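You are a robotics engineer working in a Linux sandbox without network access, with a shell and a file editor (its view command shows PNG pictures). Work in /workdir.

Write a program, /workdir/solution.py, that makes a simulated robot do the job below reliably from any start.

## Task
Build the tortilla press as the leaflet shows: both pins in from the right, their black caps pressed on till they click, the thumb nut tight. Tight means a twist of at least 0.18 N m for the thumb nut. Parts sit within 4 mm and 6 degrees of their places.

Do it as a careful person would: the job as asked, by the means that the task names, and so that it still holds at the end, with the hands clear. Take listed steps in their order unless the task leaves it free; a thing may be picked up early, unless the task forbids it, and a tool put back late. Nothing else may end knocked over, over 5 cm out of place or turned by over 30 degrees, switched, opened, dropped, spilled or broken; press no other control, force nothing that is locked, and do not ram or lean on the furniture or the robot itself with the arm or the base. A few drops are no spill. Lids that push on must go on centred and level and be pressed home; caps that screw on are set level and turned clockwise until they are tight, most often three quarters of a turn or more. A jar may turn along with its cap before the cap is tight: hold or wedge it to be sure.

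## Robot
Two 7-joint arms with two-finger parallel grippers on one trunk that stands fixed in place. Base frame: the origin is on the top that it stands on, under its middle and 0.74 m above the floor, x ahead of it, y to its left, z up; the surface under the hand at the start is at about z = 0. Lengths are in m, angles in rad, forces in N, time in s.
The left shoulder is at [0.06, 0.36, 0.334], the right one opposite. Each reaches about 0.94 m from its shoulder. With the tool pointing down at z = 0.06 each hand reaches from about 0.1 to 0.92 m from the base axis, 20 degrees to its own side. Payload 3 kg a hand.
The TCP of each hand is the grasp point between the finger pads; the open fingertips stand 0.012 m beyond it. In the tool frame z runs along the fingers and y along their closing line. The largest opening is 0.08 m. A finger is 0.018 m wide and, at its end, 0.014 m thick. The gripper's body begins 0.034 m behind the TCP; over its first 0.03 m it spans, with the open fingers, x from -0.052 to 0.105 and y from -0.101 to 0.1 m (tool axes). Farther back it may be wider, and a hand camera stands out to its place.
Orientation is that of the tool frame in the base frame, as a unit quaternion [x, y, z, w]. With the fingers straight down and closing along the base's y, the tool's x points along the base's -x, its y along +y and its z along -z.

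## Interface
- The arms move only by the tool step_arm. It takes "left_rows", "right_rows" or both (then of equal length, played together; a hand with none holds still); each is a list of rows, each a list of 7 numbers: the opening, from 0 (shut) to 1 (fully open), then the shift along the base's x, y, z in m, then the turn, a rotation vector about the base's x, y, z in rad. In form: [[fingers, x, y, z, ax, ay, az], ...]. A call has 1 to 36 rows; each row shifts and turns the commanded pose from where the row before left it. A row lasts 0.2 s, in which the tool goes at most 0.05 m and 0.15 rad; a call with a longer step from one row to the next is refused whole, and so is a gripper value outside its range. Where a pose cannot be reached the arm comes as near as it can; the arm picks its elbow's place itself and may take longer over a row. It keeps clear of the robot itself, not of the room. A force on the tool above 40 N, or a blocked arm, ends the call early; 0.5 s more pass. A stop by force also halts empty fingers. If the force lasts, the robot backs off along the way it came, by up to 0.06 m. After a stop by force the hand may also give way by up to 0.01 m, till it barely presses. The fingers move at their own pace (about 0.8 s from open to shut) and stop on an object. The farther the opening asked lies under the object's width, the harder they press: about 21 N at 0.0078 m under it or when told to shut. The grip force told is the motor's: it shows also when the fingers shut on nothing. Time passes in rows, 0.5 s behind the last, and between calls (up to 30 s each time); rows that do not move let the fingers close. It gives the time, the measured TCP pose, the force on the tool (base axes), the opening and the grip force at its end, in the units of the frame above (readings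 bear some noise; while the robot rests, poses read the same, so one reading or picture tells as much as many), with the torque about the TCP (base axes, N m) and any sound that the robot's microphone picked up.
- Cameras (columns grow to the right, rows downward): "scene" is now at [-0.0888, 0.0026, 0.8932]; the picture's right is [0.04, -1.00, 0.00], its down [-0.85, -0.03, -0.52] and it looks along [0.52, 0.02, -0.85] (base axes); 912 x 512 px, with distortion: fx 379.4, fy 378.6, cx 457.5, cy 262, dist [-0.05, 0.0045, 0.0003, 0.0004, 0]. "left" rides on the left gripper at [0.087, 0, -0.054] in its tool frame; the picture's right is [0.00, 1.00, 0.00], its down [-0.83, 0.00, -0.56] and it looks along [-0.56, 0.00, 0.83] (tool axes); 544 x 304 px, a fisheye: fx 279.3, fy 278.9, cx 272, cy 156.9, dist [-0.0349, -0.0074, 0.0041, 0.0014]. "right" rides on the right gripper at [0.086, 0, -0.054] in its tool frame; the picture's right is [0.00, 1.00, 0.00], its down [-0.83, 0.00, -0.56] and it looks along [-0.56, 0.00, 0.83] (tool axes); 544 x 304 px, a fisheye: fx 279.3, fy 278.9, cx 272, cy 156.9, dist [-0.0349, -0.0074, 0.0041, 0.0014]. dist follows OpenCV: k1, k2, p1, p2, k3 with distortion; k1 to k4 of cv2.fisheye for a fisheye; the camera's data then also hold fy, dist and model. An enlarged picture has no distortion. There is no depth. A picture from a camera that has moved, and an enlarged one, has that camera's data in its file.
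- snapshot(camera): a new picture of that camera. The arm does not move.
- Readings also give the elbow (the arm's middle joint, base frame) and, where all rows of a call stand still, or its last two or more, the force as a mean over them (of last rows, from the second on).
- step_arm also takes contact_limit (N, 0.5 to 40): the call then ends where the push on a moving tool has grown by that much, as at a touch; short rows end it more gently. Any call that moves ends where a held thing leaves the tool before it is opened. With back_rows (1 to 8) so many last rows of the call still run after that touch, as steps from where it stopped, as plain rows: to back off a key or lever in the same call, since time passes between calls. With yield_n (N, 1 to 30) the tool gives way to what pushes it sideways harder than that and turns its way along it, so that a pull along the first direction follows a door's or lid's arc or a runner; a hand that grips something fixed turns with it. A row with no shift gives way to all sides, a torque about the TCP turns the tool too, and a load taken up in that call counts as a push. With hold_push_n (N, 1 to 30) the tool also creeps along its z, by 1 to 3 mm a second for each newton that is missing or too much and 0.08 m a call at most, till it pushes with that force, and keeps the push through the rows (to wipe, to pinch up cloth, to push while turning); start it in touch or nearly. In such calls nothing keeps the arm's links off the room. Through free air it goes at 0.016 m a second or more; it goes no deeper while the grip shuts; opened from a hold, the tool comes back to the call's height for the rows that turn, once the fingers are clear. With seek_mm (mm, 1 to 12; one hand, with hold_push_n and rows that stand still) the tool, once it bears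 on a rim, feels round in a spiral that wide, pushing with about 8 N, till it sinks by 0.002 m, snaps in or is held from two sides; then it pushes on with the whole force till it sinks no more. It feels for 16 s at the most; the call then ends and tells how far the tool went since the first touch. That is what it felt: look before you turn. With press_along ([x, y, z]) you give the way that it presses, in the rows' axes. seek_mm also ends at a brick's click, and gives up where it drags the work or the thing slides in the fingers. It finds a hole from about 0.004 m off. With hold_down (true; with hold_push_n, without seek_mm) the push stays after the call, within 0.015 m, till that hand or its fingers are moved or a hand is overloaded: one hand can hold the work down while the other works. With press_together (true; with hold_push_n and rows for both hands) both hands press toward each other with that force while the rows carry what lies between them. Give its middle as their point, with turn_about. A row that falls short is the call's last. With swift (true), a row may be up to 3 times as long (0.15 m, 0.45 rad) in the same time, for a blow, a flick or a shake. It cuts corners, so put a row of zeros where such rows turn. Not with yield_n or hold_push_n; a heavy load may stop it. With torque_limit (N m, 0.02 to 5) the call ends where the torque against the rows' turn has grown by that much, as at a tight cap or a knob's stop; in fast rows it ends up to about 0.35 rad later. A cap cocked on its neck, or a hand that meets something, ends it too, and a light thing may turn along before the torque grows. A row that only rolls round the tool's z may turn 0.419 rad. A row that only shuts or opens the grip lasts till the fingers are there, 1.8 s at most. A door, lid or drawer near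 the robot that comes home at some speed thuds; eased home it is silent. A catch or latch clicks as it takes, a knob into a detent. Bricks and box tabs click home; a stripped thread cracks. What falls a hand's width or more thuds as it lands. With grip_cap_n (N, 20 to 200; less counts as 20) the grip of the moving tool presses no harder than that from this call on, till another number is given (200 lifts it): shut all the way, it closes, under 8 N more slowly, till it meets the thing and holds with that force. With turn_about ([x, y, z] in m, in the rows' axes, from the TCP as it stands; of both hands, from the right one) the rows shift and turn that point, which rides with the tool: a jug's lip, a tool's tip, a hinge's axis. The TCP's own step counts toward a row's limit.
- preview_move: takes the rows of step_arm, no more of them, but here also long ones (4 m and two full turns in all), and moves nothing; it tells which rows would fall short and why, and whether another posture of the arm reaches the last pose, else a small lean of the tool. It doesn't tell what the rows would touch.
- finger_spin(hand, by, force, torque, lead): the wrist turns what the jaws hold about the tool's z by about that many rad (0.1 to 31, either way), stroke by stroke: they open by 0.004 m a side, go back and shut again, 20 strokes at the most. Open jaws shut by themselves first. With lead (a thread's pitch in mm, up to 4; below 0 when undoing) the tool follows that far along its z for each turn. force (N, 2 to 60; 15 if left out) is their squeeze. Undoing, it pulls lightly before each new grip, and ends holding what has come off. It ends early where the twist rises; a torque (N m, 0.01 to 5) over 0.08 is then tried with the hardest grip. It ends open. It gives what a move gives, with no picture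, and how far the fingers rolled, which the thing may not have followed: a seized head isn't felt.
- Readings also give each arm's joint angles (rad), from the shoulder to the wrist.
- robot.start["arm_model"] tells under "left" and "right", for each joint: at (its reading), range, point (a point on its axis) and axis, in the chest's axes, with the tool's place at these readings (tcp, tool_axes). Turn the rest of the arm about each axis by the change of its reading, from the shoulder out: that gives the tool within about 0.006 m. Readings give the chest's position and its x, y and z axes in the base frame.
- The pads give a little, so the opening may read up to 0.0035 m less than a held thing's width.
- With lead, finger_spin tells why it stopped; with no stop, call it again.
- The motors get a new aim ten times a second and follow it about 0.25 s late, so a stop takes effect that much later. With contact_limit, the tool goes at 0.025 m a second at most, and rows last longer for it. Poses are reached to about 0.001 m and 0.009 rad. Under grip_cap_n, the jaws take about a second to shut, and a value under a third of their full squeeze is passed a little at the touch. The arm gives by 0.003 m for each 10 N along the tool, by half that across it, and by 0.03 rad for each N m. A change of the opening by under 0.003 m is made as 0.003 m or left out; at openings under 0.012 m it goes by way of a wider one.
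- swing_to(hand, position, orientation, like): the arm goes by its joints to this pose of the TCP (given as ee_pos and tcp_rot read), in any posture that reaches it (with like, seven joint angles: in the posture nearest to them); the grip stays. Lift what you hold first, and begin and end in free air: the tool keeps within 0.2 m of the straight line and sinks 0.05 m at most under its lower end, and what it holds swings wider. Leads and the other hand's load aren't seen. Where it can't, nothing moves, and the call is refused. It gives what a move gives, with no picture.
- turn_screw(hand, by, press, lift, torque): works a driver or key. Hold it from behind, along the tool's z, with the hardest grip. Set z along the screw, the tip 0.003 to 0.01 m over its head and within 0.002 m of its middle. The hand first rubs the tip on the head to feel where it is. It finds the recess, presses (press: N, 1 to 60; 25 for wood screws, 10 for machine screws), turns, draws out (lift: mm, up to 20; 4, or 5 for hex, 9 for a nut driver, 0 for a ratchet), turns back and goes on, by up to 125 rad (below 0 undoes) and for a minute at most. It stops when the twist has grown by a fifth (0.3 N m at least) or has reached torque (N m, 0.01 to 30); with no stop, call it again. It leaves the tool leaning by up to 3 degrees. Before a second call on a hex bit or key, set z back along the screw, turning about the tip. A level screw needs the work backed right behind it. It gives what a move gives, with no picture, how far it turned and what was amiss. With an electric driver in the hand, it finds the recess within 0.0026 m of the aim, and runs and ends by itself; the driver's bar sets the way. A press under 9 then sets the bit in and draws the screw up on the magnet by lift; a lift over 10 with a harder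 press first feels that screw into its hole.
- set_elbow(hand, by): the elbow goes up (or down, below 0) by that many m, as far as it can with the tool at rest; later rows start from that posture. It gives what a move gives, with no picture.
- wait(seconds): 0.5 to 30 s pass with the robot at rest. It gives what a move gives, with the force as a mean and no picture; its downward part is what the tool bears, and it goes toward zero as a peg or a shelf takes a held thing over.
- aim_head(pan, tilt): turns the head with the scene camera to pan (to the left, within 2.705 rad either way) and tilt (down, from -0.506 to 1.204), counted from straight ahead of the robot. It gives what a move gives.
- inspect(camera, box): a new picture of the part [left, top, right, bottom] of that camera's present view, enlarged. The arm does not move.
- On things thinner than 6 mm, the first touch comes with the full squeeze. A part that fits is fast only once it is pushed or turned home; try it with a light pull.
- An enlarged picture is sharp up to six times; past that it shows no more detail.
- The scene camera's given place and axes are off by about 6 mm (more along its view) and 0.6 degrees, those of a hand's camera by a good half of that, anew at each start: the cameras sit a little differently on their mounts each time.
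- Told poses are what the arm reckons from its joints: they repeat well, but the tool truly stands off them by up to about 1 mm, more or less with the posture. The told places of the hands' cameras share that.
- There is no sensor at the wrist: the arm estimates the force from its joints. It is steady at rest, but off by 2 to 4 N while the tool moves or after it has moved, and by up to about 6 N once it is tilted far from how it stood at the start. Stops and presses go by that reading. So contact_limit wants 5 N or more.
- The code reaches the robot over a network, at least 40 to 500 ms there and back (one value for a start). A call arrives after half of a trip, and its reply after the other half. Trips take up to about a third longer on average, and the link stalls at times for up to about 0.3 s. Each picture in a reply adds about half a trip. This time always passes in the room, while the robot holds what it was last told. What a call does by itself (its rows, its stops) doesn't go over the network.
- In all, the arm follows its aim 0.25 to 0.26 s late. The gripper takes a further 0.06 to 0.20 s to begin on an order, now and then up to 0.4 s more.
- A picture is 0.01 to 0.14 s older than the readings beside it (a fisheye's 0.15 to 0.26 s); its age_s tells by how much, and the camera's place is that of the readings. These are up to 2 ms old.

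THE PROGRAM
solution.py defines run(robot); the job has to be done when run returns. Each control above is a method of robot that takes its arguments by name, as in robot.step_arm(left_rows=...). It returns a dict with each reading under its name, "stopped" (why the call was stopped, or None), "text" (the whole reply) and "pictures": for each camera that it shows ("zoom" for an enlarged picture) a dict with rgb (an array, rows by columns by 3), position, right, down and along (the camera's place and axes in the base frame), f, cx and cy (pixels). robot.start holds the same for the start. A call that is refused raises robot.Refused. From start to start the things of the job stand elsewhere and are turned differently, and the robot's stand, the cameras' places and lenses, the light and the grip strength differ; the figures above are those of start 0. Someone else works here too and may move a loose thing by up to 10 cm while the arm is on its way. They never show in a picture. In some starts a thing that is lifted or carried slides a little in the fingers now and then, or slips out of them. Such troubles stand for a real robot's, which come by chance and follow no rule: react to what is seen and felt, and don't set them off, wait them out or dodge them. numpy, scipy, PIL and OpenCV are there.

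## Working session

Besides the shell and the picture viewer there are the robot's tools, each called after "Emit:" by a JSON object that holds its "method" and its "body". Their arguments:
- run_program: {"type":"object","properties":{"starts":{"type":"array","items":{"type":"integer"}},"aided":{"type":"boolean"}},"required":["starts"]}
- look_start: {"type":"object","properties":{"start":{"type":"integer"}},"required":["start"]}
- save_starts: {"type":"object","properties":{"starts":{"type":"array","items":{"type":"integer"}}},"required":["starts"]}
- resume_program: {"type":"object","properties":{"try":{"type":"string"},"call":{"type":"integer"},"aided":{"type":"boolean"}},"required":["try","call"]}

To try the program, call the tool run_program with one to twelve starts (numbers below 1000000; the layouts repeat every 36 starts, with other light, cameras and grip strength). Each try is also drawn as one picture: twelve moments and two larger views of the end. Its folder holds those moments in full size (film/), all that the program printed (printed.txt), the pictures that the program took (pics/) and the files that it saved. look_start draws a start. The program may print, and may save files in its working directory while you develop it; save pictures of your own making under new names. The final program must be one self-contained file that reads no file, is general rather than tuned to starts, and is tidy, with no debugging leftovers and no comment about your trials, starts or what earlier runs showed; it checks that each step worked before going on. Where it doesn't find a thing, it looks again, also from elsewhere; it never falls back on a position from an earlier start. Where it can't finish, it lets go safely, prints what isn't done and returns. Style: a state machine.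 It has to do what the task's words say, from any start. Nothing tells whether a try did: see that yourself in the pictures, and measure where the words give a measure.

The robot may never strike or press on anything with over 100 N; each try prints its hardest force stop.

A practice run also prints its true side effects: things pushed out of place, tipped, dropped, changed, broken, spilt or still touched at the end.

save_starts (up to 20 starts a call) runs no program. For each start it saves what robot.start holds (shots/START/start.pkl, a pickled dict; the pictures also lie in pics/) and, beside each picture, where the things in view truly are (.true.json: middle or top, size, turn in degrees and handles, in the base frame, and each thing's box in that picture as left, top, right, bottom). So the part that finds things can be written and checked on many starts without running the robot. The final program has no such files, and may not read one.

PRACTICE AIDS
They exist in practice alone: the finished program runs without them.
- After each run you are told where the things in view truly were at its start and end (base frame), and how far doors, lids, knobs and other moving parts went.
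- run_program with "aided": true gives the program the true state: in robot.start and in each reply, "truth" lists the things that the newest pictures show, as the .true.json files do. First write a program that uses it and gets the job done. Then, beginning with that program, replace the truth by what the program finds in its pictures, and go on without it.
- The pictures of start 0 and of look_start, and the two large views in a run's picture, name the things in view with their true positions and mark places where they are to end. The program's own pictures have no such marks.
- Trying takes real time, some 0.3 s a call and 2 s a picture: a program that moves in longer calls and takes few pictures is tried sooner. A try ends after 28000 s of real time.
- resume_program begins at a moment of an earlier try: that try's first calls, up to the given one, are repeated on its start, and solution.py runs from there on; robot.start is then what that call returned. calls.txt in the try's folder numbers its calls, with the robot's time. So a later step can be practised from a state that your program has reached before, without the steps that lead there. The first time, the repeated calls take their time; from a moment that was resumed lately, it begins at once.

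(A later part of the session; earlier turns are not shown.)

```bash
cd /workdir; cat src/10_geometry.py src/20_parts.py
```

```text
import itertools
from collections import namedtuple
from functools import cache, cached_property, partial

import cv2
import numpy as np
from scipy.sparse.csgraph import dijkstra
from scipy.spatial.transform import Rotation

MM = 1e-3
DEG = np.pi / 180
X, Y, Z = np.eye(3)


# ---------------------------------------------------------------- geometry

def unit(v):
    return v / np.maximum(np.linalg.norm(v, axis=-1, keepdims=True), 1e-12)


def turn(vector):
    """Rotation matrix of a rotation vector."""
    return cv2.Rodrigues(np.asarray(vector, float))[0]


def turn_vector(rotation):
    return Rotation.from_matrix(rotation).as_rotvec()


def frame(position=(0, 0, 0), rotation=None):
    pose = np.eye(4)
    pose[:3, 3] = position
    if rotation is not None:
        pose[:3, :3] = rotation
    return pose


def spin(axis, angle):
    return frame(rotation=turn(axis * angle))


def inverse(pose):
    return frame(-pose[:3, :3].T @ pose[:3, 3], pose[:3, :3].T)


def apply(pose, points):
    return np.asarray(points, float) @ pose[:3, :3].T + pose[:3, 3]


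def shifted(pose, shift):
    return frame(pose[:3, 3] + shift, pose[:3, :3])


def nudged(pose, step):
    """The pose shifted by step[:3] and turned about its own origin by step[3:]."""
    return frame(pose[:3, 3] + step[:3], turn(step[3:]) @ pose[:3, :3])


def step_between(start, end):
    return np.r_[end[:3, 3] - start[:3, 3], turn_vector(end[:3, :3] @ start[:3, :3].T)]


def angle_between(a, b):
    return np.arccos(np.clip(unit(a) @ unit(b), -1, 1))


def turn_onto(a, b):
    """The shortest rotation that takes direction a to direction b."""
    axis = np.cross(a, b)
    if np.linalg.norm(axis) < 1e-9:
        axis = np.cross(a, X if abs(a[0]) < 0.9 else Y)
    return turn(unit(axis) * angle_between(a, b))


def cross(a, b):
    return a[..., [1, 2, 0]] * b[..., [2, 0, 1]] - a[..., [2, 0, 1]] * b[..., [1, 2, 0]]


class Solids:
    """A set of boxes and cylinders (along their own z), for sight and collision tests."""

    def __init__(self, poses=(), halves=(), rounds=()):
        self.poses = np.array(poses, float).reshape(-1, 4, 4)
        self.halves = np.array(halves, float).reshape(-1, 3)
        self.rounds = np.array(rounds, bool)

    def __len__(self):
        return len(self.rounds)

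    @staticmethod
    def join(sets):
        sets = [Solids(), *sets]
        return Solids(*(np.concatenate([getattr(s, name) for s in sets])
                        for name in ('poses', 'halves', 'rounds')))

    def moved(self, pose):
        return Solids(pose @ self.poses, self.halves, self.rounds)

    def grown(self, margin):
        return Solids(self.poses, self.halves + margin, self.rounds)

    def pick(self, which):
        return Solids(self.poses[which], self.halves[which], self.rounds[which])

    def local(self, points):
        return (points[None] - self.poses[:, None, :3, 3]) @ self.poses[:, :3, :3]

    def distances(self, points):
        """Signed distance from each solid (rows) to each point (columns)."""
        return self.distances_local(self.local(points))

    def distances_local(self, points):
        q = np.abs(points)
        q[self.rounds, :, 0] = np.hypot(q[self.rounds, :, 0], q[self.rounds, :, 1])
        q[self.rounds, :, 1] = -1
        q -= self.halves[:, None]
        a, b, c = q[..., 0], q[..., 1], q[..., 2]
        outside = np.sqrt(np.maximum(a, 0) ** 2 + np.maximum(b, 0) ** 2 + np.maximum(c, 0) ** 2)
        return outside + np.minimum(np.maximum(np.maximum(a, b), c), 0)

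    def near(self, point, reach):
        return self.pick(self.distances(np.array([point]))[:, 0] < reach)

    def hide(self, points, eye):
        """Which points are hidden from the eye."""
        if not len(self) or not len(points):
            return np.zeros(len(points), bool)
        middle = points.mean(0)
        spread = np.linalg.norm(points - middle, axis=1).max()
        centres = self.poses[:, :3, 3] - middle
        sight = eye - middle
        along = np.clip(centres @ sight / (sight @ sight), 0, 1)
        aside = np.linalg.norm(centres - along[:, None] * sight, axis=1)
        close = self.pick(aside < spread + np.linalg.norm(self.halves, axis=1))
        start = close.local(points)
        ray = close.local(eye[None]) - start
        ray[np.abs(ray) < 1e-9] = 1e-9
        half = close.halves[:, None]
        first, second = (-half - start) / ray, (half - start) / ray
        low, high = np.minimum(first, second), np.maximum(first, second)
        enter = np.maximum(np.maximum(low[..., 0], low[..., 1]), np.maximum(low[..., 2], 0))
        leave = np.minimum(np.minimum(high[..., 0], high[..., 1]), np.minimum(high[..., 2], 1))
        hit = enter < leave
        r = close.rounds
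        flat, way = start[r, :, :2], ray[r, :, :2]
        nearest = np.clip(-(flat * way).sum(2) / (way * way).sum(2), enter[r], leave[r])
        hit[r] &= np.linalg.norm(flat + nearest[..., None] * way, axis=2) < close.halves[r, :1]
        return hit.any(0)


def split(points, size):
    """Cut a set of points into compact groups of equal size."""
    if len(points) <= size:
        return [np.resize(points, (size, 3))]
    ordered = points[np.argsort(points[:, np.ptp(points, axis=0).argmax()])]
    return split(ordered[:len(points) // 2], size) + split(ordered[len(points) // 2:], size)


class Cloud:
    """The skin of something that moves, grouped for quick distance tests."""

    def __init__(self, points):
        self.groups = np.array(split(points, 48))
        self.centres = (self.groups.min(1) + self.groups.max(1)) / 2
        self.radii = np.linalg.norm(self.groups - self.centres[:, None], axis=2).max(1)

    def gaps(self, poses, solids, reach):
        """For each pose the least distance to the solids, as far as it is under `reach`."""
        gaps = np.full(len(poses), reach)
        for first in range(0, len(poses), 100):
            batch = poses[first:first + 100]
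            centres = self.centres @ batch[:, :3, :3].transpose(0, 2, 1) + batch[:, None, :3, 3]
            middle = centres.mean((0, 1))
            spread = (np.linalg.norm(centres - middle, axis=2) + self.radii).max()
            close = solids.near(middle, spread + reach)
            rough = close.distances(centres.reshape(-1, 3)).reshape(len(close), *centres.shape[:2])
            solid, pose, group = np.nonzero(rough - self.radii < reach)
            relative = np.linalg.inv(close.poses)[solid] @ batch[pose]
            local = self.groups[group] @ relative[:, :3, :3].transpose(0, 2, 1) + relative[:, None, :3, 3]
            np.minimum.at(gaps, first + pose, close.pick(solid).distances_local(local).min(1))
        return gaps


class Shape:
    """A rigid model: solids, sample points on its edges and on its skin. Sizes are given in mm."""

    def __init__(self, spacing):
        self.spacing = spacing
        self.solids = Solids()
        self.edges = np.zeros((0, 4, 3))
        self.sides = np.zeros((0, 4))
        self.skin = np.zeros((0, 2, 3))
        self.hulls = []

    @cached_property
    def cloud(self):
        return Cloud(self.skin[:, 0])

    @cached_property
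    def core(self):
        """Points well inside the solids."""
        random = np.random.default_rng(0)
        areas = np.sort(self.solids.halves)[:, 1:].prod(1)
        which = random.choice(len(areas), 40, p=areas / areas.sum())
        inside = random.uniform(-1, 1, (40, 3)) * np.maximum(self.solids.halves[which] - 3 * MM, 0.3 * MM)
        inside[self.solids.rounds[which], :2] *= 0.75
        return np.einsum('nij,nj->ni', self.solids.poses[which, :3, :3], inside) + self.solids.poses[which, :3, 3]

    def count(self, length, spacing=None):
        return max(2, int(round(length) / (spacing or self.spacing) + 0.5))

    def add_edges(self, points, tangents, first, second):
        parts = np.broadcast_arrays(np.asarray(points) * MM, tangents, first, second)
        self.edges = np.concatenate([self.edges, np.stack(parts, 1)])

    def add_skin(self, points, normals):
        parts = np.broadcast_arrays(np.asarray(points) * MM, normals)
        self.skin = np.concatenate([self.skin, np.stack(parts, 1)])

    def add_solid(self, centre, half, is_round, rotation=None):
        solid = Solids([frame(np.array(centre) * MM, rotation)], [np.array(half) * MM], [is_round])
        self.solids = Solids.join([self.solids, solid])

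    def line(self, start, end, first, second):
        start, end = np.array(start, float), np.array(end, float)
        n = int(3.3 * np.sqrt(self.count(np.linalg.norm(end - start))))
        points = start + (np.arange(n)[:, None] + 0.5) / n * (end - start)
        self.add_edges(points, unit(end - start), first, second)
        return self

    def box(self, xs, ys, zs, drawn=True):
        bounds = np.array([xs, ys, zs], float)
        centre, half = bounds.mean(1), np.abs(np.diff(bounds)[:, 0]) / 2
        self.add_solid(centre, half, False)
        self.hulls.append((centre + half * list(itertools.product((-1, 1), repeat=3))) * MM)
        for i in range(3):
            j, k = (i + 1) % 3, (i + 2) % 3
            a, b, c = np.eye(3)[[i, j, k]]
            if drawn:
                for s, t in itertools.product((-1, 1), repeat=2):
                    middle = centre + s * half[j] * b + t * half[k] * c
                    self.line(middle - half[i] * a, middle + half[i] * a, s * b, t * c)
            u, v = (np.linspace(-1, 1, self.count(2 * half[m], 2.5 * self.spacing) + 1) * half[m]
                    for m in (j, k))
            grid = (u[:, None, None] * b + v[None, :, None] * c).reshape(-1, 3)
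            for s in (-1, 1):
                self.add_skin(centre + s * half[i] * a + grid, s * a)
        return self

    def include(self, other, position, rotation):
        """Add another shape, shifted and turned."""
        pose = frame(np.array(position) * MM, rotation)
        self.solids = Solids.join([self.solids, other.solids.moved(pose)])
        self.add_skin(apply(pose, other.skin[:, 0]) / MM, other.skin[:, 1] @ rotation.T)
        self.add_edges(apply(pose, other.edges[:, 0]) / MM, *other.edges[:, 1:].transpose(1, 0, 2) @ rotation.T)
        self.hulls += [apply(pose, hull) for hull in other.hulls]
        return self

    def ring(self, radius, least=12):
        n = max(least, self.count(2 * np.pi * radius))
        angles = (np.arange(n) + 0.5) * 2 * np.pi / n
        return np.stack([np.cos(angles), np.sin(angles), np.zeros(n)], 1)

    def hole(self, centre, normal, diameter):
        radial = self.ring(diameter / 2, 20) @ turn_onto(Z, normal).T
        self.add_edges(centre + radial * diameter / 2, np.cross(normal, radial), normal, normal)
        return self

    def square_hole(self, centre, width):
        corners = centre + width / 2 * np.array([[1, 1, 0], [-1, 1, 0], [-1, -1, 0], [1, -1, 0]])
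        for i in range(4):
            self.line(corners[i - 1], corners[i], Z, Z)
        return self

    def lathe(self, profile, at=(0, 0)):
        """A turned solid along z; the profile lists (radius, height) from the bottom up."""
        at = np.r_[at, 0.0]
        profile = np.array([(0, profile[0][1]), *profile, (0, profile[-1][1])], float)
        run = np.diff(profile, axis=0)
        normals = unit(np.stack([run[:, 1], -run[:, 0]], 1))
        hull = []
        for (radius, height), below, above in zip(profile[1:-1], normals, normals[1:]):
            radial = self.ring(radius)
            self.add_edges(at + radial * radius + height * Z, np.cross(Z, radial),
                           radial * below[0] + Z * below[1], radial * above[0] + Z * above[1])
            hull.append(at + self.ring(0) * radius + height * Z)
        self.hulls.append(np.concatenate(hull) * MM)
        for (r0, z0), (r1, z1), normal in zip(profile, profile[1:], normals):
            for f in np.linspace(0, 1, self.count(np.hypot(r1 - r0, z1 - z0), 2.5 * self.spacing)):
                radial = self.ring(max(r0, r1) / 2.5, 8)
                self.add_skin(at + radial * (r0 + f * (r1 - r0)) + (z0 + f * (z1 - z0)) * Z,
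                              radial * normal[0] + Z * normal[1])
            if z1 > z0:
                radius = min(r0, r1)
                self.add_solid(at + (z0 + z1) / 2 * Z, (radius, radius, (z1 - z0) / 2), True)
                n = self.count(z1 - z0)
                f = (np.arange(n)[:, None] + 0.5) / n
                points = ((1 - f) * (r0, z0) + f * (r1, z1)) * MM
                self.sides = np.concatenate([self.sides, np.c_[points, np.tile(normal, (n, 1))]])
                self.lathe_at = at * MM
        return self

    def outline(self, eye):
        """Edge points that face the eye (own frame): points, tangents, and outward
        normals, which are zero where the edge isn't part of the silhouette."""
        points, tangents, first, second = self.edges.transpose(1, 0, 2)
        sight = unit(eye - points)
        a, b = (sight * first).sum(1), (sight * second).sum(1)
        keep = np.maximum(a, b) > 0.1
        outward = (first + second) * (np.minimum(a, b) < 0)[:, None]
        found = [(points[keep], tangents[keep], outward[keep])]
        if len(self.sides):
            eye = eye - self.lathe_at
            radius, height, nr, nz = self.sides.T
            cosine = (radius - nz * (eye[2] - height) / nr) / max(np.hypot(*eye[:2]), 1e-6)
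            keep = np.abs(cosine) < 0.98
            radius, height, nr, nz = self.sides[keep].T[:, :, None]
            for sign in (-1, 1):
                angle = np.arctan2(eye[1], eye[0]) + sign * np.arccos(cosine[keep])
                radial = np.stack([np.cos(angle), np.sin(angle), 0 * angle], 1)
                found.append((self.lathe_at + radial * radius + Z * height,
                              Z * nr - radial * nz, radial * nr + Z * nz))
        return tuple(np.concatenate(column) for column in zip(*found))


# ---------------------------------------------------------------- the kit

HALF_TURNS = [spin(axis, np.pi) for axis in (X, Y, Z)]
Hold = namedtuple('Hold', 'axis centre half width')


class Kind:
    """What is known of one sort of thing.

    `tone` is its colour against that of the press base, `rests` the own directions that may
    point up, `twins` the turns that leave it the same (a `turned` thing may also spin round its z),
    `lookalikes` those that nearly do, and `holds` the faces by which the fingers may take it."""

    def __init__(self, name, shape, tone, rests=(Z,), turned=False, twins=(), lookalikes=(), holds=(),
                 step=None):
        self.name, self.shape, self.tone, self.rests, self.turned = name, shape, tone, rests, turned
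        self.twins, self.lookalikes, self.holds = [np.eye(4), *twins], lookalikes, holds
        self.seats = {}
        self.corners = np.concatenate(shape.hulls)
        self.radius = np.linalg.norm(self.corners, axis=1).max()
        self.step = step or np.clip(0.055 * self.radius + 2 * MM, 2.5 * MM, 10 * MM)

    def resting(self, up, position, yaw):
        """The pose in which the thing rests on a level surface at that position."""
        rotation = turn(Z * yaw) @ turn_onto(up, Z)
        return frame(position - Z * (self.corners @ up).min(), rotation)

    @cached_property
    def symmetries(self):
        spins = [spin(Z, angle * DEG) for angle in range(0, 360 if self.turned else 1, 15)]
        return np.array([twin @ each for twin in self.twins for each in spins])

    def matched(self, pose, near):
        """Of the poses in which the thing is the same as in this one, that which is nearest to another."""
        options = [pose @ twin for twin in self.twins]
        if self.turned:
            options = [frame(o[:3, 3], turn_onto(near[:3, 2], o[:3, 2]) @ near[:3, :3]) for o in options]
        return min(options, key=lambda option: np.linalg.norm(step_between(option, near)[3:]))

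    def misfit(self, pose, wanted):
        """How far such a thing is from where it is wanted: distance and angle."""
        step = step_between(pose, self.matched(wanted, pose))
        return np.linalg.norm(step[:3]), np.linalg.norm(step[3:])


def hold(axis, centre, half, width):
    """A pair of faces `width` apart along the axis; `half` is their half size. In mm."""
    return Hold(axis, np.array(centre) * MM, np.array(half) * MM, width * MM)


def base_shape():
    shape = Shape(4).box((-125, 125), (-85, 85), (0, 32))
    shape.spacing = 1
    for side in (-1, 1):
        shape.square_hole(np.array([102.3, 68 * side, 32]), 17).square_hole(np.array([-98, 23.5 * side, 32]), 17)
    return shape


def post_board_shape():
    shape = Shape(6).box((-165, 165), (-130, 130), (0, 6)).box((60, 100), (-115, 115), (6, 26))
    return shape.square_hole(np.array([80, -90, 26]), 18.8).square_hole(np.array([80, -30, 26]), 18.8)


def pin_board_shape():
    shape = Shape(6).box((-165, 165), (-140, 140), (0, 6)).box((-135, -105), (-115, -25), (6, 18))
    for x, y in ((130, 70), (130, -60), (75, 0), (75, -60)):
        shape.box((x - 8, x + 8), (y - 3, y + 3), (6, 18), drawn=False)
        for side in (-1, 1):
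            shape.box((x + 4.6 * side, x + 8 * side), (y - 3, y + 3), (18, 23), drawn=False)
    return shape.hole(np.array([-120, -45, 18]), Z, 11).hole(np.array([-120, -95, 18]), Z, 11)


def leaflet_shape():
    shape = Shape(10).box((-191, 0), (-210.5, 210.5), (0, 2))
    shape.include(Shape(10).box((-3, 0), (-210.5, 210.5), (0, 296)), (0, 0, 2), turn(-30 * DEG * Y))
    for side in (-1, 1):
        shape.box((-185, -70), (136 * side, 144 * side), (2, 110), drawn=False)
        shape.box((-170, -120), (136 * side, 144 * side), (110, 200), drawn=False)
    return shape


def post_shape(depth, height, hole_height):
    shape = Shape(1.6).box((-13, 13), (-depth / 2, depth / 2), (-height / 2, height / 2))
    shape.box((-8, 8), (-8, 8), (-height / 2 - 18, -height / 2))
    for side in (-1, 1):
        shape.hole(np.array([0, side * depth / 2, hole_height - height / 2]), Y * side, 8.9)
    return shape


def plate_shape():
    shape = Shape(3).box((-90, 63.4), (-75, 75), (-10, 10)).box((63.4, 90), (-55, 55), (-10, 10))
    shape.box((-31.3, -1.3), (-70, 70), (10, 32))
    for side in (-1, 1):
        shape.hole(np.array([-16.3, 38 * side, 32]), Z, 10.6).hole(np.array([78, 55 * side, 0]), Y * side, 8.9)
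    return shape


def pin_shape(length):
    tip, head = -length / 2, length / 2 - 12
    return Shape(1.6).lathe([(1.5, tip), (4, tip + 4), (4, head), (9, head), (9, head + 12)])


def block_shape():
    shape = Shape(2).box((-14, 14), (-55, 55), (-7, 7))
    for side, face in itertools.product((-1, 1), repeat=2):
        shape.hole(np.array([0, 38 * side, 7 * face]), Z * face, 11)
    return shape


def lever_shape():
    shape = Shape(4).box((-116.8, 116.8), (-11, 11), (-11, 11))
    shape.spacing = 1.5
    shape.lathe([(3.8, 11), (3.8, 51.3), (2.8, 52.3)], (102.7, 0))
    return shape.hole(np.array([-104.1, 11, 0]), Y, 8.9).hole(np.array([-104.1, -11, 0]), -Y, 8.9)


def tube_shape(radius, height, bore):
    shape = Shape(1.3).lathe([(radius, -height / 2), (radius, height / 2)])
    return shape.hole(Z * height / 2, Z, bore).hole(-Z * height / 2, -Z, bore)


LIGHT_WOOD, DARK_WOOD, RED_WOOD = (0, 0, -0.1), (0.11, 0.07, -0.78), (0.24, 0, -0.6)
GREY, PAPER, STEEL = (-0.21, 0.3, -0.28), (-0.15, 0.24, -0.05), (-0.16, 0.26, -0.2)
BLACK, RED, BRASS = (-0.17, 0.31, -0.93), (0.67, 0.2, -0.7), (0.09, -0.65, -0.59)
QUARTER_TURN = [spin(Z, np.pi / 2)]
BASE = Kind('base', base_shape(), None, step=4 * MM)
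POST_BOARD = Kind('post board', post_board_shape(), GREY, lookalikes=HALF_TURNS[2:])
PIN_BOARD = Kind('pin board', pin_board_shape(), GREY, lookalikes=HALF_TURNS[2:])
LEAFLET = Kind('leaflet', leaflet_shape(), PAPER, step=6 * MM)
TALL_POST = Kind('tall post', post_shape(22, 82, 68), DARK_WOOD, (Z, X, Y), False, HALF_TURNS[2:], QUARTER_TURN,
                 [hold(X, (0, 0, 27), (0, 11, 14), 26), hold(Y, (0, 0, 27), (13, 0, 14), 22)])
SHORT_POST = Kind('short post', post_shape(24, 28, 10), DARK_WOOD, (Z, X, Y, -Z), False, HALF_TURNS[2:], QUARTER_TURN,
                  [hold(X, (0, 0, 0), (0, 12, 14), 26), hold(Y, (0, 0, 0), (13, 0, 14), 24)])
PLATE = Kind('plate', plate_shape(), RED_WOOD, holds=[hold(X, (-16.3, 0, 21), (0, 9, 11), 30)], step=6 * MM)
LONG_PIN = Kind('long pin', pin_shape(186), STEEL, (X,), True, (), HALF_TURNS[:1],
                [hold(Y, (0, 0, 0), (0, 0, 9), 8)])
SHORT_PIN = Kind('short pin', pin_shape(96), STEEL, (X,), True, (), HALF_TURNS[:1],
                 [hold(Y, (0, 0, 10), (0, 0, 9), 8)])
CAP = Kind('cap', Shape(1).lathe([(8.4, -9), (9, -8.4), (9, 7), (7, 9)]).hole(-9 * Z, -Z, 10), BLACK,
           (Z, X, -Z), True, (), HALF_TURNS[:1], [hold(Y, (0, 0, 0), (0, 0, 7), 18)])
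DOWEL = Kind('dowel', Shape(1).lathe([(3.8, -18), (5, -16.5), (5, 16.5), (3.8, 18)]), LIGHT_WOOD,
             (Z, X), True, HALF_TURNS[:1], (), [hold(Y, (0, 0, 8), (0, 0, 8.5), 10)])
BLOCK = Kind('block', block_shape(), DARK_WOOD, (Z, X), False, HALF_TURNS, (), [hold(X, (0, 0, 0), (0, 9, 7), 28)])
LEVER = Kind('lever', lever_shape(), LIGHT_WOOD, (Z,), False, (),
             [end @ spin(X, roll * np.pi / 2) for end in (np.eye(4), HALF_TURNS[2]) for roll in (0, 1, -1)][1:],
             [hold(Y, (10, 0, 0), (9, 0, 11), 22)], 6 * MM)
GRIP = Kind('red grip', tube_shape(13, 30, 9.3), RED, (Z, X), True, HALF_TURNS[:1], (),
            [hold(Y, (0, 0, 2), (0, 0, 13), 26)])
NUT = Kind('thumb nut', tube_shape(13.8, 12, 8.7), BRASS, (Z, X), True, HALF_TURNS[:1], (),
           [hold(Y, (0, 0, 0), (0, 0, 6), 28)])


def placed(x, y, z, rotation=None):
    return frame(np.array([x, y, z]) * MM, rotation)


HEAD_LEFT = turn(-np.pi / 2 * X)
POST_BOARD.seats = {kind: [placed(80, y, z) for y in (90, 30, -30, -90)] for kind, z in ((TALL_POST, 67), (SHORT_POST, 40))}
PIN_BOARD.seats = {LONG_PIN: [placed(130, 4, 22, HEAD_LEFT)], SHORT_PIN: [placed(75, -28, 22, HEAD_LEFT)],
                   DOWEL: [placed(-120, y, 25) for y in (-45, -95)]}
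```

```bash
cd /workdir; cat src/30_fit.py src/35_world.py
```

```text
# ---------------------------------------------------------------- fitting models to pictures

class Estimate:
    """A pose that a fit may adjust, with what was believed about it beforehand."""

    def __init__(self, pose=None, shape=None, shift=1.0, rotation=1.0):
        self.pose = np.eye(4) if pose is None else pose
        self.shape = shape
        self.believe(shift, rotation)

    def believe(self, shift, rotation, axes=np.eye(3)):
        """Take the present pose as known within these spreads along and about the axes."""
        scaled = np.kron(np.eye(2), axes) / np.r_[np.broadcast_to(shift, 3), np.broadcast_to(rotation, 3)]
        self.prior, self.info = self.pose, scaled @ scaled.T
        return self

    @property
    def position(self):
        return self.pose[:3, 3]

    @property
    def solids(self):
        return self.shape.solids.moved(self.pose)


def told_pose(picture):
    axes = np.array([picture['right'], picture['down'], picture['along']]).T
    return frame(picture['position'], Rotation.from_matrix(axes).as_matrix())


class View:
    """An enlarged picture. `mount` corrects the camera's seat, `stance` the arm's reckoning;
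    `white` is the camera's tone of the press base, `screen` the solids of the robot that may hide things."""

    def __init__(self, picture, camera, stance, screen):
        self.rgb = picture['rgb']
        self.told = told_pose(picture)
        self.f, self.centre = picture['f'], np.array([picture['cx'], picture['cy']]) - 0.5
        self.size = np.array(self.rgb.shape[1::-1])
        self.mount, self.white, self.stance, self.screen = camera.mount, camera.white, stance, screen

    @property
    def pose(self):
        seated = self.told @ self.mount.pose
        return frame(seated[:3, 3] + self.stance.position, self.stance.pose[:3, :3] @ seated[:3, :3])

    @property
    def eye(self):
        return self.pose[:3, 3]

    def project(self, points):
        pose = self.pose
        local = (points - pose[:3, 3]) @ pose[:3, :3]
        return self.f * local[..., :2] / np.maximum(local[..., 2:], 1e-3) + self.centre

    def contains(self, pixels, margin=2):
        return ((pixels > margin) & (pixels < self.size - 1 - margin)).all(-1)

    def rays(self, pixels):
        local = np.c_[(pixels - self.centre) / self.f, np.ones(len(pixels))]
        return unit(local @ self.pose[:3, :3].T)

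    def on_level(self, pixels, height):
        rays = self.rays(pixels)
        return self.eye + rays * ((height - self.eye[2]) / np.minimum(rays[:, 2:], -1e-3))

    def scale(self, point):
        """Pixels per metre at that point."""
        pose = self.pose
        return self.f / max((point - pose[:3, 3]) @ pose[:3, 2], 0.02)

    def colours(self, pixels, blur):
        """The picture at these pixels (a 2-D array of them), smoothed and lifted off black."""
        low = np.clip(pixels.min((0, 1)) - 3 * blur, 0, self.size - 2).astype(int)
        high = np.clip(pixels.max((0, 1)) + 3 * blur + 2, low + 2, self.size).astype(int)
        patch = self.rgb[low[1]:high[1], low[0]:high[0]].astype(np.float32)
        patch = cv2.GaussianBlur(patch, (4 * blur + 1,) * 2, blur)
        return cv2.remap(patch, (pixels - low).astype(np.float32), None, cv2.INTER_LINEAR,
                         borderMode=cv2.BORDER_REPLICATE) + BLACK_LEVEL


Trace = namedtuple('Trace', 'points normals outer')


def trace(view, body, screen):
    """The edges of a body that the view shows: points in the body's frame, their
    normals in the picture, and which of them lie on the silhouette."""
    eye = view.eye
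    local, tangents, outward = body.shape.outline(apply(inverse(body.pose), eye))
    points = apply(body.pose, local)
    pixels = view.project(points)
    keep = np.flatnonzero(view.contains(pixels, 3))
    hiding = Solids.join([body.solids.grown(-0.15 * MM), screen])
    keep = keep[~hiding.hide(points[keep] + 0.4 * MM * unit(eye - points[keep]), eye)]
    points, pixels, axes = points[keep], pixels[keep], body.pose[:3, :3].T
    along = unit(view.project(points + 0.1 * MM * tangents[keep] @ axes) - pixels)
    normals = along[:, ::-1] * (1, -1)
    side = ((view.project(points + 0.1 * MM * outward[keep] @ axes) - pixels) * normals).sum(1)
    normals[side < 0] *= -1
    return Trace(local[keep], normals, outward[keep].any(1))


def find_edges(view, pixels, normals, reach):
    """Search along each normal for the likeliest edge: its offset in pixels and its strength (0 to 1)."""
    pitch = 1 if reach <= 14 else 2
    n = int(np.ceil(reach / pitch)) + 2
    offsets = np.arange(-n, n + 1) * pitch
    line = pixels[:, None] + offsets[None, :, None] * normals[:, None]
    aside = 2 * pitch * normals[:, None, ::-1] * (1, -1)
    profile = view.colours(np.concatenate([line - aside, line, line + aside]), pitch)
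    profile = profile.reshape(3, len(pixels), -1, 3).sum(0) / 3
    change = (profile[:, 2:] - profile[:, :-2]) / profile.mean(1)[:, None] @ TONES
    slope = np.sqrt(np.einsum('ijk,ijk->ij', change, change))
    before, here, after = slope[:, :-2], slope[:, 1:-1], slope[:, 2:]
    strength = here ** 2 / (here ** 2 + EDGE_CONTRAST ** 2) * ((here >= before) & (here > after))
    merit = strength * here ** 0.25 * np.exp(-0.5 * (offsets[2:-2] / (0.6 * reach)) ** 2)
    best = np.arange(len(pixels)), merit.argmax(1)
    bend = np.minimum(before[best] - 2 * here[best] + after[best], -1e-9)
    fraction = np.clip(0.5 * (before[best] - after[best]) / bend, -0.5, 0.5)
    return offsets[2:-2][best[1]] + pitch * fraction, strength[best]


TONES = np.array([[0.3, 0.5, 0.2], [1.5, -1.5, 0], [0, 1.5, -1.5]], np.float32).T
BLACK_LEVEL = 12
EDGE_CONTRAST = 0.06
EDGE_SPREAD = 0.5
EDGE_COUNT = 20
MODEL_SPREAD = 0.15 * MM
Match = namedtuple('Match', 'view body')


def fit(matches, free, screen, reaches, steps=2):
    """Adjust the `free` estimates until the bodies' edges lie on those in the views.

    `reaches` are the shrinking search distances in metres."""
    slots = {id(e): slice(6 * i, 6 * i + 6) for i, e in enumerate(free)}
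    bodies = list({id(m.body): m.body for m in matches}.values())
    for stage, reach in enumerate(reaches):
        if stage % 2 == 0:
            traces = [trace(view, body, Solids.join([screen, view.screen] + [b.solids for b in bodies if b is not body]))
                      for view, body in matches]
        for _ in range(steps):
            hessian, gradient = np.zeros((6 * len(free),) * 2), np.zeros(6 * len(free))
            for estimate in free:
                slot = slots[id(estimate)]
                hessian[slot, slot] += estimate.info
                gradient[slot] += estimate.info @ step_between(estimate.pose, estimate.prior)
            for (view, body), edges in zip(matches, traces):
                if len(edges.points) < 4:
                    continue
                camera = view.pose
                axes, eye = camera[:3, :3], camera[:3, 3]
                points = apply(body.pose, edges.points)
                local = (points - eye) @ axes
                flat = local[:, :2] / local[:, 2:]
                scale = view.f / np.median(local[:, 2])
                span = np.clip(reach * scale, 2.0, 60.0)
                offset, strength = find_edges(view, view.f * flat + view.centre, edges.normals, span)
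                weight = strength / (1 + (offset / max(0.3 * span, 0.8)) ** 2) ** 2
                weight *= min(1, EDGE_COUNT / max(weight.sum(), 1)) / max(EDGE_SPREAD, 0.08 * span, MODEL_SPREAD * scale) ** 2
                pull = view.f / local[:, 2:] * np.c_[edges.normals, -(edges.normals * flat).sum(1)]
                world = pull @ axes.T
                rows = np.zeros((len(points), len(gradient)))
                if id(body) in slots:
                    rows[:, slots[id(body)]] = np.c_[world, cross(points - body.position, world)]
                if id(view.stance) in slots:
                    rows[:, slots[id(view.stance)]] = -np.c_[world, cross(points - eye, world)]
                if id(view.mount) in slots:
                    rows[:, slots[id(view.mount)]] = -np.c_[pull, cross(local, pull)]
                hessian += rows.T @ (rows * weight[:, None])
                gradient += rows.T @ (weight * offset)
            change = np.linalg.solve(hessian, gradient)
            for estimate in free:
                estimate.pose = nudged(estimate.pose, change[slots[id(estimate)]])


class Thing(Estimate):
    """Something on the table."""

    def __init__(self, kind, pose):
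        super().__init__(pose, kind.shape)
        self.kind, self.fitted, self.score = kind, False, 0.0

    @property
    def corners(self):
        return apply(self.pose, self.kind.corners)


class World:
    """The room's fixed obstacles and the things on the table."""

    def __init__(self):
        self.room, self.things = Solids(), []

    def solids(self, *ignored):
        return Solids.join([self.room] + [thing.solids for thing in self.things if thing not in ignored])

    def all(self, kind):
        return [thing for thing in self.things if thing.kind is kind]

    def level_under(self, thing):
        """The height of the level surface that is nearest under the thing."""
        corners = thing.corners
        bottom = corners[:, 2].min()
        foot = corners[corners[:, 2] < bottom + 2 * MM].mean(0)
        solids = Solids.join([other.solids for other in self.things if other is not thing])
        tops = solids.poses[:, 2, 3] + solids.halves[:, 2]
        under = (np.abs(solids.local(foot[None])[:, 0, :2]) < solids.halves[:, :2]).all(1)
        return tops[under & (solids.poses[:, 2, 2] > 0.99) & (tops < bottom + 3 * MM)].max(initial=0)

    def at_rest(self, thing):
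        """The thing's pose set level on its surface, if it seems to rest flat; else None."""
        kind, pose = thing.kind, thing.pose
        level, up = self.level_under(thing), pose[2, :3]
        if kind.turned and abs(up[2]) < 0.5:
            face, bottom = unit(up * (1, 1, 0)), -np.hypot(*kind.corners[:, :2].T).max()
        else:
            face = np.round(up)
            bottom = (kind.corners @ face).min()
        flat = face.any() and angle_between(face, up) < min(7 * DEG, 2.5 * MM / kind.radius)
        if flat and abs(pose[2, 3] + bottom - level) < 2.5 * MM:
            return frame((*pose[:2, 3], level - bottom), turn_onto(pose[:3, :3] @ face, Z) @ pose[:3, :3])
        return None
```

```bash
cd /workdir; cat src/40_find.py
```

```text
# ---------------------------------------------------------------- finding things

TONE_SPREAD = np.array([0.085, 0.085, 0.45], np.float32)
DIRECTIONS, GUESSES = 8, 25
SURE, DOUBTFUL = 0.68, 0.5
LOCKED = 1e-5
TABLE = (0.12, -0.5), (0.82, 0.54)


def tones(colours):
    """Redness, blueness and brightness of colours, on log scales."""
    logs = np.log(colours)
    return np.stack([logs[..., 0] - logs[..., 1], logs[..., 2] - logs[..., 1], logs.mean(-1)], -1)


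def likeness(measured, tone):
    if tone is None:
        return np.ones(measured.shape[:-1])
    misfit = (measured - np.array(tone, np.float32)) / TONE_SPREAD
    return np.exp(-0.5 * np.einsum('...i,...i', misfit, misfit))


def tones_at(view, points):
    return tones(view.colours(view.project(points)[:, None], 2)[:, 0])


def in_sight(view, points, screen):
    """Which of the points the view shows."""
    seen = view.contains(view.project(points))
    seen[seen] = ~Solids.join([screen, view.screen]).hide(points[seen], view.eye)
    return seen


def support(thing, views, screen, tolerance=0.6 * MM):
    """How well the views bear out a thing's pose: the share of its edges that are there, the share of its
    body that has its colour, and how many whole views of it that is worth."""
    edges, colours, worth = [], [], 0.0
    core = apply(thing.pose, thing.shape.core)
    for view in views:
        seen = in_sight(view, core, screen)
        traced = trace(view, thing, Solids.join([screen, view.screen]))
        if seen.any() and len(traced.points) >= 8:
            span = max(tolerance * view.scale(thing.position), 1.2)
            offsets, strengths = find_edges(view, view.project(apply(thing.pose, traced.points)),
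                                            traced.normals, 2 * span)
            weights = np.where(traced.outer, 1, 0.5)
            found = strengths * np.exp(-0.5 * (offsets / span) ** 2)
            edges.append(seen.mean() * (found @ weights) / weights.sum())
            colours.append(seen.mean() * likeness(tones_at(view, core[seen]) - view.white, thing.kind.tone).mean())
            worth += seen.mean()
    return sum(edges) / max(worth, 1e-6), sum(colours) / max(worth, 1e-6), worth


class Chart:
    """The views from one standpoint, laid flat on the table like a map."""

    PITCH = 1.25 * MM

    def __init__(self, views, low, high):
        self.eye, self.white, self.screen = views[0].eye, views[0].white, views[0].screen
        self.low, self.size = low, np.ceil((high - low) / self.PITCH).astype(int)
        image = np.full((*self.size[::-1], 3), 60, np.float32)
        shown = np.zeros(self.size[::-1], np.uint8)
        for view in sorted(views, key=lambda v: v.f):
            lens = np.array([[view.f, 0, view.centre[0]], [0, view.f, view.centre[1]], [0, 0, 1]])
            ground = np.array([self.PITCH * X, self.PITCH * Y, np.r_[low, 0] - view.eye]).T
            warp = partial(cv2.warpPerspective, M=lens @ view.pose[:3, :3].T @ ground, dsize=tuple(self.size),
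                           flags=cv2.INTER_LINEAR | cv2.WARP_INVERSE_MAP, borderMode=cv2.BORDER_TRANSPARENT)
            warp(cv2.GaussianBlur(view.rgb.astype(np.float32), (5, 5), 1) + BLACK_LEVEL, dst=image)
            warp(np.ones(view.size[::-1], np.uint8), dst=shown)
        self.shown = cv2.erode(shown, np.ones((5, 5)), borderValue=0) > 0
        self.tones = (tones(cv2.blur(image, (3, 3))) - self.white).astype(np.float32)
        mixed = cv2.transform(np.log(image), TONES.T)
        across, down = (cv2.Sobel(mixed, -1, *order, scale=0.25) for order in ((1, 0), (0, 1)))
        total = np.ones((1, 3), np.float32)
        xx, xy, yy = (cv2.transform(a * b, total) for a, b in ((across, across), (across, down), (down, down)))
        strength = (xx + yy) / (xx + yy + (2 * EDGE_CONTRAST) ** 2) * self.shown * 255
        direction = np.round(np.arctan2(2 * xy, xx - yy) / (2 * np.pi) * DIRECTIONS).astype(np.int8) % DIRECTIONS
        sharp = [(strength * (direction == k)).astype(np.uint8) for k in range(DIRECTIONS)]
        self.edges = [np.maximum(sharp[k], np.maximum(sharp[k - 1], sharp[(k + 1) % DIRECTIONS]) // 4 * 3)
                      for k in range(DIRECTIONS)]

    def cells(self, points):
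        """Where points appear on the chart."""
        flat = self.eye[:2] + (points[..., :2] - self.eye[:2]) * self.eye[2] / (self.eye[2] - points[..., 2:])
        return (flat - self.low) / self.PITCH

    def indices(self, points):
        cells = np.clip(np.round(self.cells(points)), 0, self.size - 1).astype(np.int32)
        return cells[..., 0] + cells[..., 1] * self.size[0]

    def unexplained(self, things):
        """The part of the chart that is shown and isn't taken up by these things."""
        mask = self.shown.astype(np.uint8)
        for thing in things:
            for hull in thing.shape.hulls:
                cells = np.round(self.cells(apply(thing.pose, hull))).astype(np.int32)
                cv2.fillConvexPoly(mask, cv2.convexHull(cells), 0)
        return mask

    def prepare(self, kind, step):
        """Lay out what the search for that kind looks up: edges by direction, then its colour."""
        spread = np.ones((max(int(step / self.PITCH) | 1, 3),) * 2, np.uint8)
        colour = (255 * likeness(self.tones, kind.tone) * self.shown).astype(np.uint8)
        self.maps = np.stack([cv2.dilate(e, spread) for e in self.edges] + [colour])

    def hints(self, kind, places, things):
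        """How much each place looks like such a thing, by its colour and by edges near it."""
        width = 2 * int(1.3 * kind.shape.solids.halves[0].min() / self.PITCH) + 5
        free = self.unexplained([thing for thing in things if thing.kind.holds])
        busy = cv2.dilate(np.max(self.edges, 0) * free, np.ones((width, width), np.uint8))
        indices = self.indices(places)
        return np.minimum(self.maps[-1].take(indices) * 2.0, busy.take(indices)) * free.take(indices) / 255

    def scores(self, kind, places, rotations, thorough):
        """How well such a thing would match in each turn (rows) at each place (columns)."""
        middle, indices = places.mean(0), self.indices(places)[:, None]
        scores = []
        for rotation in rotations:
            pose = frame(middle, rotation)
            if not (thorough and scores):
                eye = apply(inverse(pose), self.eye)
                local, tangents, _ = kind.shape.outline(eye)
                keep = np.arange(0, len(local), max(1, len(local) // (140 if thorough else 36)))
                if thorough:
                    lifted = local[keep] + 0.4 * MM * unit(eye - local[keep])
                    keep = keep[~kind.shape.solids.grown(-0.15 * MM).hide(lifted, eye)]
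                local = np.concatenate([local[keep], local[keep] + MM * tangents[keep], kind.shape.core[::2], [0 * Z]])
            cells = self.cells(apply(pose, local))
            edge, ahead, core = np.split(cells[:-1] - cells[-1], [len(keep), 2 * len(keep)])
            layers = np.round((np.arctan2(*(ahead - edge).T[::-1]) / np.pi + 0.5) * DIRECTIONS) % DIRECTIONS
            layers = np.r_[layers, np.full(len(core), DIRECTIONS)]
            columns, rows = np.round(np.concatenate([edge, core])).T
            offsets = (columns + (rows + layers * self.size[1]) * self.size[0]).astype(np.int32)
            weights = np.repeat(np.float32([0.7 / len(edge), 0.3 / len(core)]) / 255, [len(edge), len(core)])
            scores.append(self.maps.take(indices + offsets, mode='clip') @ weights)
        return np.array(scores)


class Search:
    """Looks for things in a set of views, within a part of the table."""

    def __init__(self, world, views, low=TABLE[0], high=TABLE[1], doubt=LOCKED):
        self.world, self.views, self.low, self.high, self.doubt = world, views, np.array(low), np.array(high), doubt

    @cached_property
    def charts(self):
        standpoints = {}
        for view in self.views:
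            standpoints.setdefault(id(view.stance), []).append(view)
        return [Chart(group, self.low - 0.17, self.high + 0.17) for group in standpoints.values()]

    def places(self, kind, up):
        """Where the middle of such a thing could be, resting on the table or on what is known."""
        xs, ys = (np.arange(a, b, kind.step) for a, b in zip(self.low, self.high))
        grid = np.stack([*np.meshgrid(xs, ys), np.zeros((len(ys), len(xs)))], -1)
        heights = np.zeros(grid.shape[:2], int)
        for thing in self.world.things:
            if kind.holds:
                for pose, half in zip(thing.solids.poses, thing.solids.halves):
                    inside = (np.abs((grid - pose[:3, 3]) @ pose[:3, :2]) < half[:2]).all(-1)
                    if pose[2, 2] > 0.99:
                        heights[inside] = np.maximum(heights[inside], round((pose[2, 3] + half[2]) / (2 * MM)))
        width = 2 * int(0.7 * kind.radius / kind.step) + 1
        places = []
        if self.doubt > MM:
            return np.concatenate([grid.reshape(-1, 3) + Z * self.doubt * k for k in (-1.5, 0, 1.5)])
        for level in np.unique(heights[heights < 30]):
            near = cv2.dilate((heights == level).astype(np.uint8), np.ones((width, width), np.uint8)) > 0
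            places.append(grid[near & (heights <= level)] + kind.resting(up, Z * 2 * MM * level, 0)[:3, 3])
        return np.concatenate(places)

    def guesses(self, kind):
        """Rough poses for such a thing, the likeliest first."""
        for chart in self.charts:
            chart.prepare(kind, kind.step)
        rough = sorted((guess for up in kind.rests for guess in self.scan(kind, up)), key=lambda guess: -guess[0])
        for chart in self.charts:
            chart.prepare(kind, kind.step / 3)
        fine = sorted((self.sharpen(kind, pose) for _, pose in rough[:GUESSES]), key=lambda guess: -guess[0])
        distinct = []
        for _, pose in fine:
            if all(np.abs(step_between(pose, other) / np.repeat([kind.step, 0.3], 3)).max() > 1 for other in distinct):
                distinct.append(pose)
        return distinct

    def seen_from(self, kind, places):
        """For each chart (rows), whether it shows each place."""
        seen = np.array([chart.shown.take(chart.indices(places)) for chart in self.charts])
        if kind.holds:
            screen = self.world.solids()
            seen &= [~Solids.join([screen, chart.screen]).hide(places, chart.eye) for chart in self.charts]
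        return seen

    def scores(self, kind, places, rotations, seen, thorough=False):
        scores = np.zeros((len(rotations), len(places)), np.float32)
        for chart, shown in zip(self.charts, seen):
            if shown.any():
                scores[:, shown] += chart.scores(kind, places[shown], rotations, thorough)
        return scores / (seen.sum(0) + 0.3)

    def scan(self, kind, up):
        """The best poses, with their scores, among all places and all turns about the upright."""
        flat = kind.corners - np.outer(kind.corners @ up, up)
        count = int(np.ceil(2 * np.pi * np.linalg.norm(flat, axis=1).max() / (1.5 * kind.step)))
        yaws = np.arange(1 if kind.turned and up[2] else count) * 2 * np.pi / count
        if any(abs(up @ twin[:3, :3] @ up - 1) < 1e-6 for twin in kind.twins[1:]):
            yaws = yaws[yaws < np.pi]
        rotations = [kind.resting(up, 0 * Z, yaw)[:3, :3] for yaw in yaws]
        places = self.places(kind, up)
        hints = np.array([chart.hints(kind, places, self.world.things) if kind.holds else np.ones(len(places))
                          for chart in self.charts])
        places, hints = places[hints.max(0) > 0.5], hints[:, hints.max(0) > 0.5]
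        tile = np.clip(0.8 * kind.step / np.ptp(kind.corners @ up), 0.05, 0.3) if kind.holds else 0.3
        tiles = np.round(places / (tile, tile, 0.02)) @ (1, 100, 10000)
        for label in np.unique(tiles):
            group = places[tiles == label]
            seen = self.seen_from(kind, group)
            keep = (hints[:, tiles == label] * seen).sum(0) > 0.5 * np.maximum(seen.sum(0), 1)
            scores = self.scores(kind, group[keep], rotations, seen[:, keep])
            for _ in range(3):
                if scores.max(initial=0) > 0.2:
                    turned, i = np.unravel_index(scores.argmax(), scores.shape)
                    yield scores[turned, i], frame(group[keep][i], rotations[turned])
                    scores[:, np.linalg.norm(group[keep, :2] - group[keep][i, :2], axis=1) < 3 * kind.step] = 0

    def sharpen(self, kind, pose):
        """The best pose close to a rough one, with its score."""
        offsets = np.arange(-4, 5) * kind.step / 3
        lowest = apply(pose, kind.corners)[:, 2].min()
        lifts = [k * 6 * MM for k in (0, -1, -2, 1) if k == 0 or kind.holds and lowest + k * 6 * MM > -MM]
        places = pose[:3, 3] + np.stack(np.meshgrid(offsets, offsets, lifts), -1).reshape(-1, 3)
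        yaws = [0] if kind.turned and abs(pose[2, 2]) > 0.9 else offsets[[4, 1, 2, 3, 5, 6, 7]] * 1.3 / kind.radius
        rotations = [turn(Z * yaw) @ pose[:3, :3] for yaw in yaws]
        seen = self.seen_from(kind, pose[None, :3, 3]).repeat(len(places), 1)
        scores = self.scores(kind, places, rotations, seen, True)
        turned, i = np.unravel_index(scores.argmax(), scores.shape)
        return scores[turned, i], frame(places[i], rotations[turned])

    def settle(self, kind, pose, reach=None, limber=1):
        """Fit such a thing from that pose on; gives it with its score."""
        screen = self.world.solids()
        thing = Thing(kind, pose)
        views = choose_views(self.views, thing, screen)
        matches, reach = [Match(view, thing) for view in views], reach or 0.5 * kind.step + 2 * MM
        thing.believe((0.02, 0.02, self.doubt), (self.doubt, self.doubt, 10 * DEG))
        fit(matches, [thing], screen, reach * np.array([1, 0.7]))
        if kind.holds:
            thing.believe(3 * MM, limber * 12 * DEG * min(1, 25 * MM / kind.radius))
        fit(matches, [thing], screen, reach * np.array([0.6, 0.4, 0.28, 0.2]))
        return self.rated(thing)

    def rated(self, thing):
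        screen = self.world.solids()
        edges, colour, worth = support(thing, choose_views(self.views, thing, screen), screen,
                                       max(MM, 0.009 * thing.kind.radius))
        thing.score = edges * min(1, 0.5 + colour) * min(1, 0.6 + 0.25 * worth)
        if thing.kind.holds:
            core = apply(thing.pose, thing.shape.core)
            clash = (screen.distances(core).min(0) < -MM) | (core[:, 2] < -MM)
            seated = any(np.linalg.norm(seat[:3, 3] - thing.position) < 4 * MM for seat in self.seats(thing.kind))
            thing.score = (thing.score + 0.15 * seated) * (clash.mean() <= (0.55 if seated else 0))
        return thing

    def polished(self, thing):
        """The best fit among the thing, its look-alikes and some leaning poses."""
        kind, best = thing.kind, thing
        others = [thing.pose @ alike for alike in kind.lookalikes]
        if kind.holds and thing.score < SURE:
            others += [nudged(thing.pose, np.r_[0, 0, MM, 22 * DEG * axis]) for axis in (X, Y, -X, -Y)]
        for pose in others:
            other = self.settle(kind, pose, limber=2)
            best = other if other.score > best.score else best
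        again = self.settle(kind, best.pose, 2 * MM, limber=2)
        return again if again.score > best.score - 0.03 else best

    def seats(self, kind):
        return [board.pose @ seat for board in self.world.things for seat in board.kind.seats.get(kind, ())]

    def candidates(self, kind):
        """Fitted poses for such a thing: in the seats that are made for it, and wherever else it seems to be."""
        seats = self.seats(kind)
        found = [self.settle(kind, seat, 2 * MM) for seat in seats]
        if sum(thing.score > SURE for thing in found) < self.wanted.count(kind):
            for pose in self.guesses(kind):
                found.append(self.settle(kind, pose))
                sure = [thing.position for thing in found if thing.score > SURE]
                apart = sum(all(np.linalg.norm(p - q) > 10 * MM for q in sure[:i]) for i, p in enumerate(sure))
                if len(found) >= len(seats) + (3 if apart >= self.wanted.count(kind) else 8 if kind.holds else 4):
                    break
        return found

    def find(self, kinds):
        """Look for these things and add them to the world; gives the kinds that weren't found."""
        self.wanted, pool = list(kinds), []
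        for kind in dict.fromkeys(kinds):
            pool += self.candidates(kind)
            pool = self.accept(pool, SURE)
        self.accept(pool, DOUBTFUL if kinds[0].holds else 0.4)
        return self.wanted

    def accept(self, pool, least):
        """Take the best candidates into the world, as far as they score that much; gives the others."""
        while pool := sorted((c for c in pool if c.kind in self.wanted and c.score > 0.2), key=lambda c: c.score):
            best = pool[-1]
            if best.score < least - 0.2:
                break
            if not best.fitted:
                pool[-1] = self.polished(best)
                pool[-1].fitted = True
            elif best.score < least:
                break
            else:
                self.world.things.append(best)
                self.wanted.remove(best.kind)
                reach = best.kind.radius + 0.03
                pool = [self.rated(c) if np.linalg.norm(c.position - best.position) < reach + c.kind.radius else c
                        for c in pool[:-1]]
        return pool


def choose_views(views, thing, screen):
    """From each standpoint the view that shows the most of the thing; for a large one, all that show it."""
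    core = apply(thing.pose, thing.shape.core)
    best = {}
    for view in views:
        share = view.contains(view.project(core), 6).mean()
        key = id(view.stance) if thing.kind.radius < 0.07 else id(view)
        if share > 0.2 and (share, view.f) > best.get(key, (0, 0))[:2]:
            best[key] = share, view.f, view
    return [view for _, _, view in best.values() if in_sight(view, core, screen).mean() > 0.2]


def sight_base(views, low, high):
    """Where the press base seems to be to a camera whose seat isn't known yet; None if it isn't seen."""
    search = Search(World(), views, low, high, doubt=8 * MM)
    fits = [search.settle(BASE, shifted(pose, share * (views[0].eye - pose[:3, 3])))
            for pose in search.guesses(BASE)[:4] for share in (-0.01, 0, 0.01)]
    best = max(fits, key=lambda thing: thing.score, default=None)
    return search.polished(best) if best and best.score > DOUBTFUL else None


def calibrate(views, fixtures, reaches, sightings=()):
    """Adjust the cameras' seats and the places of flat fixtures until all views agree.

    `sightings` tell for some views where they showed the first fixture; the fit starts from there."""
    for thing in fixtures:
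        thing.pose = thing.kind.resting(Z, thing.position * (1, 1, 0), np.arctan2(*thing.pose[1::-1, 0]))
        thing.believe((0.02, 0.02, 0.1 * MM), (0.02 * DEG, 0.02 * DEG, 2 * DEG))
    for view, seen in sightings:
        change = fixtures[0].pose @ inverse(seen)
        view.stance.pose = frame(view.stance.position + apply(change, view.eye) - view.eye,
                                 change[:3, :3] @ view.stance.pose[:3, :3])
    matches = [Match(view, thing) for thing in fixtures for view in choose_views(views, thing, Solids())]
    free = {id(e): e for view, thing in matches for e in (thing, view.mount, view.stance)}
    fit(matches, list(free.values()), Solids(), np.array(reaches) * MM)


def take_white(views, base):
    """Note the tone in which each camera shows the top of the press base."""
    points = apply(base.pose, np.mgrid[-80:81:20, -60:61:20, 33:34].reshape(3, -1).T * MM)
    for white in {id(view.white): view.white for view in views}.values():
        samples = [tones_at(view, points[seen]) for view in views if view.white is white
                   for seen in [in_sight(view, points, Solids())] if seen.any()]
        if samples:
            white[:] = np.median(np.concatenate(samples), 0)
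```

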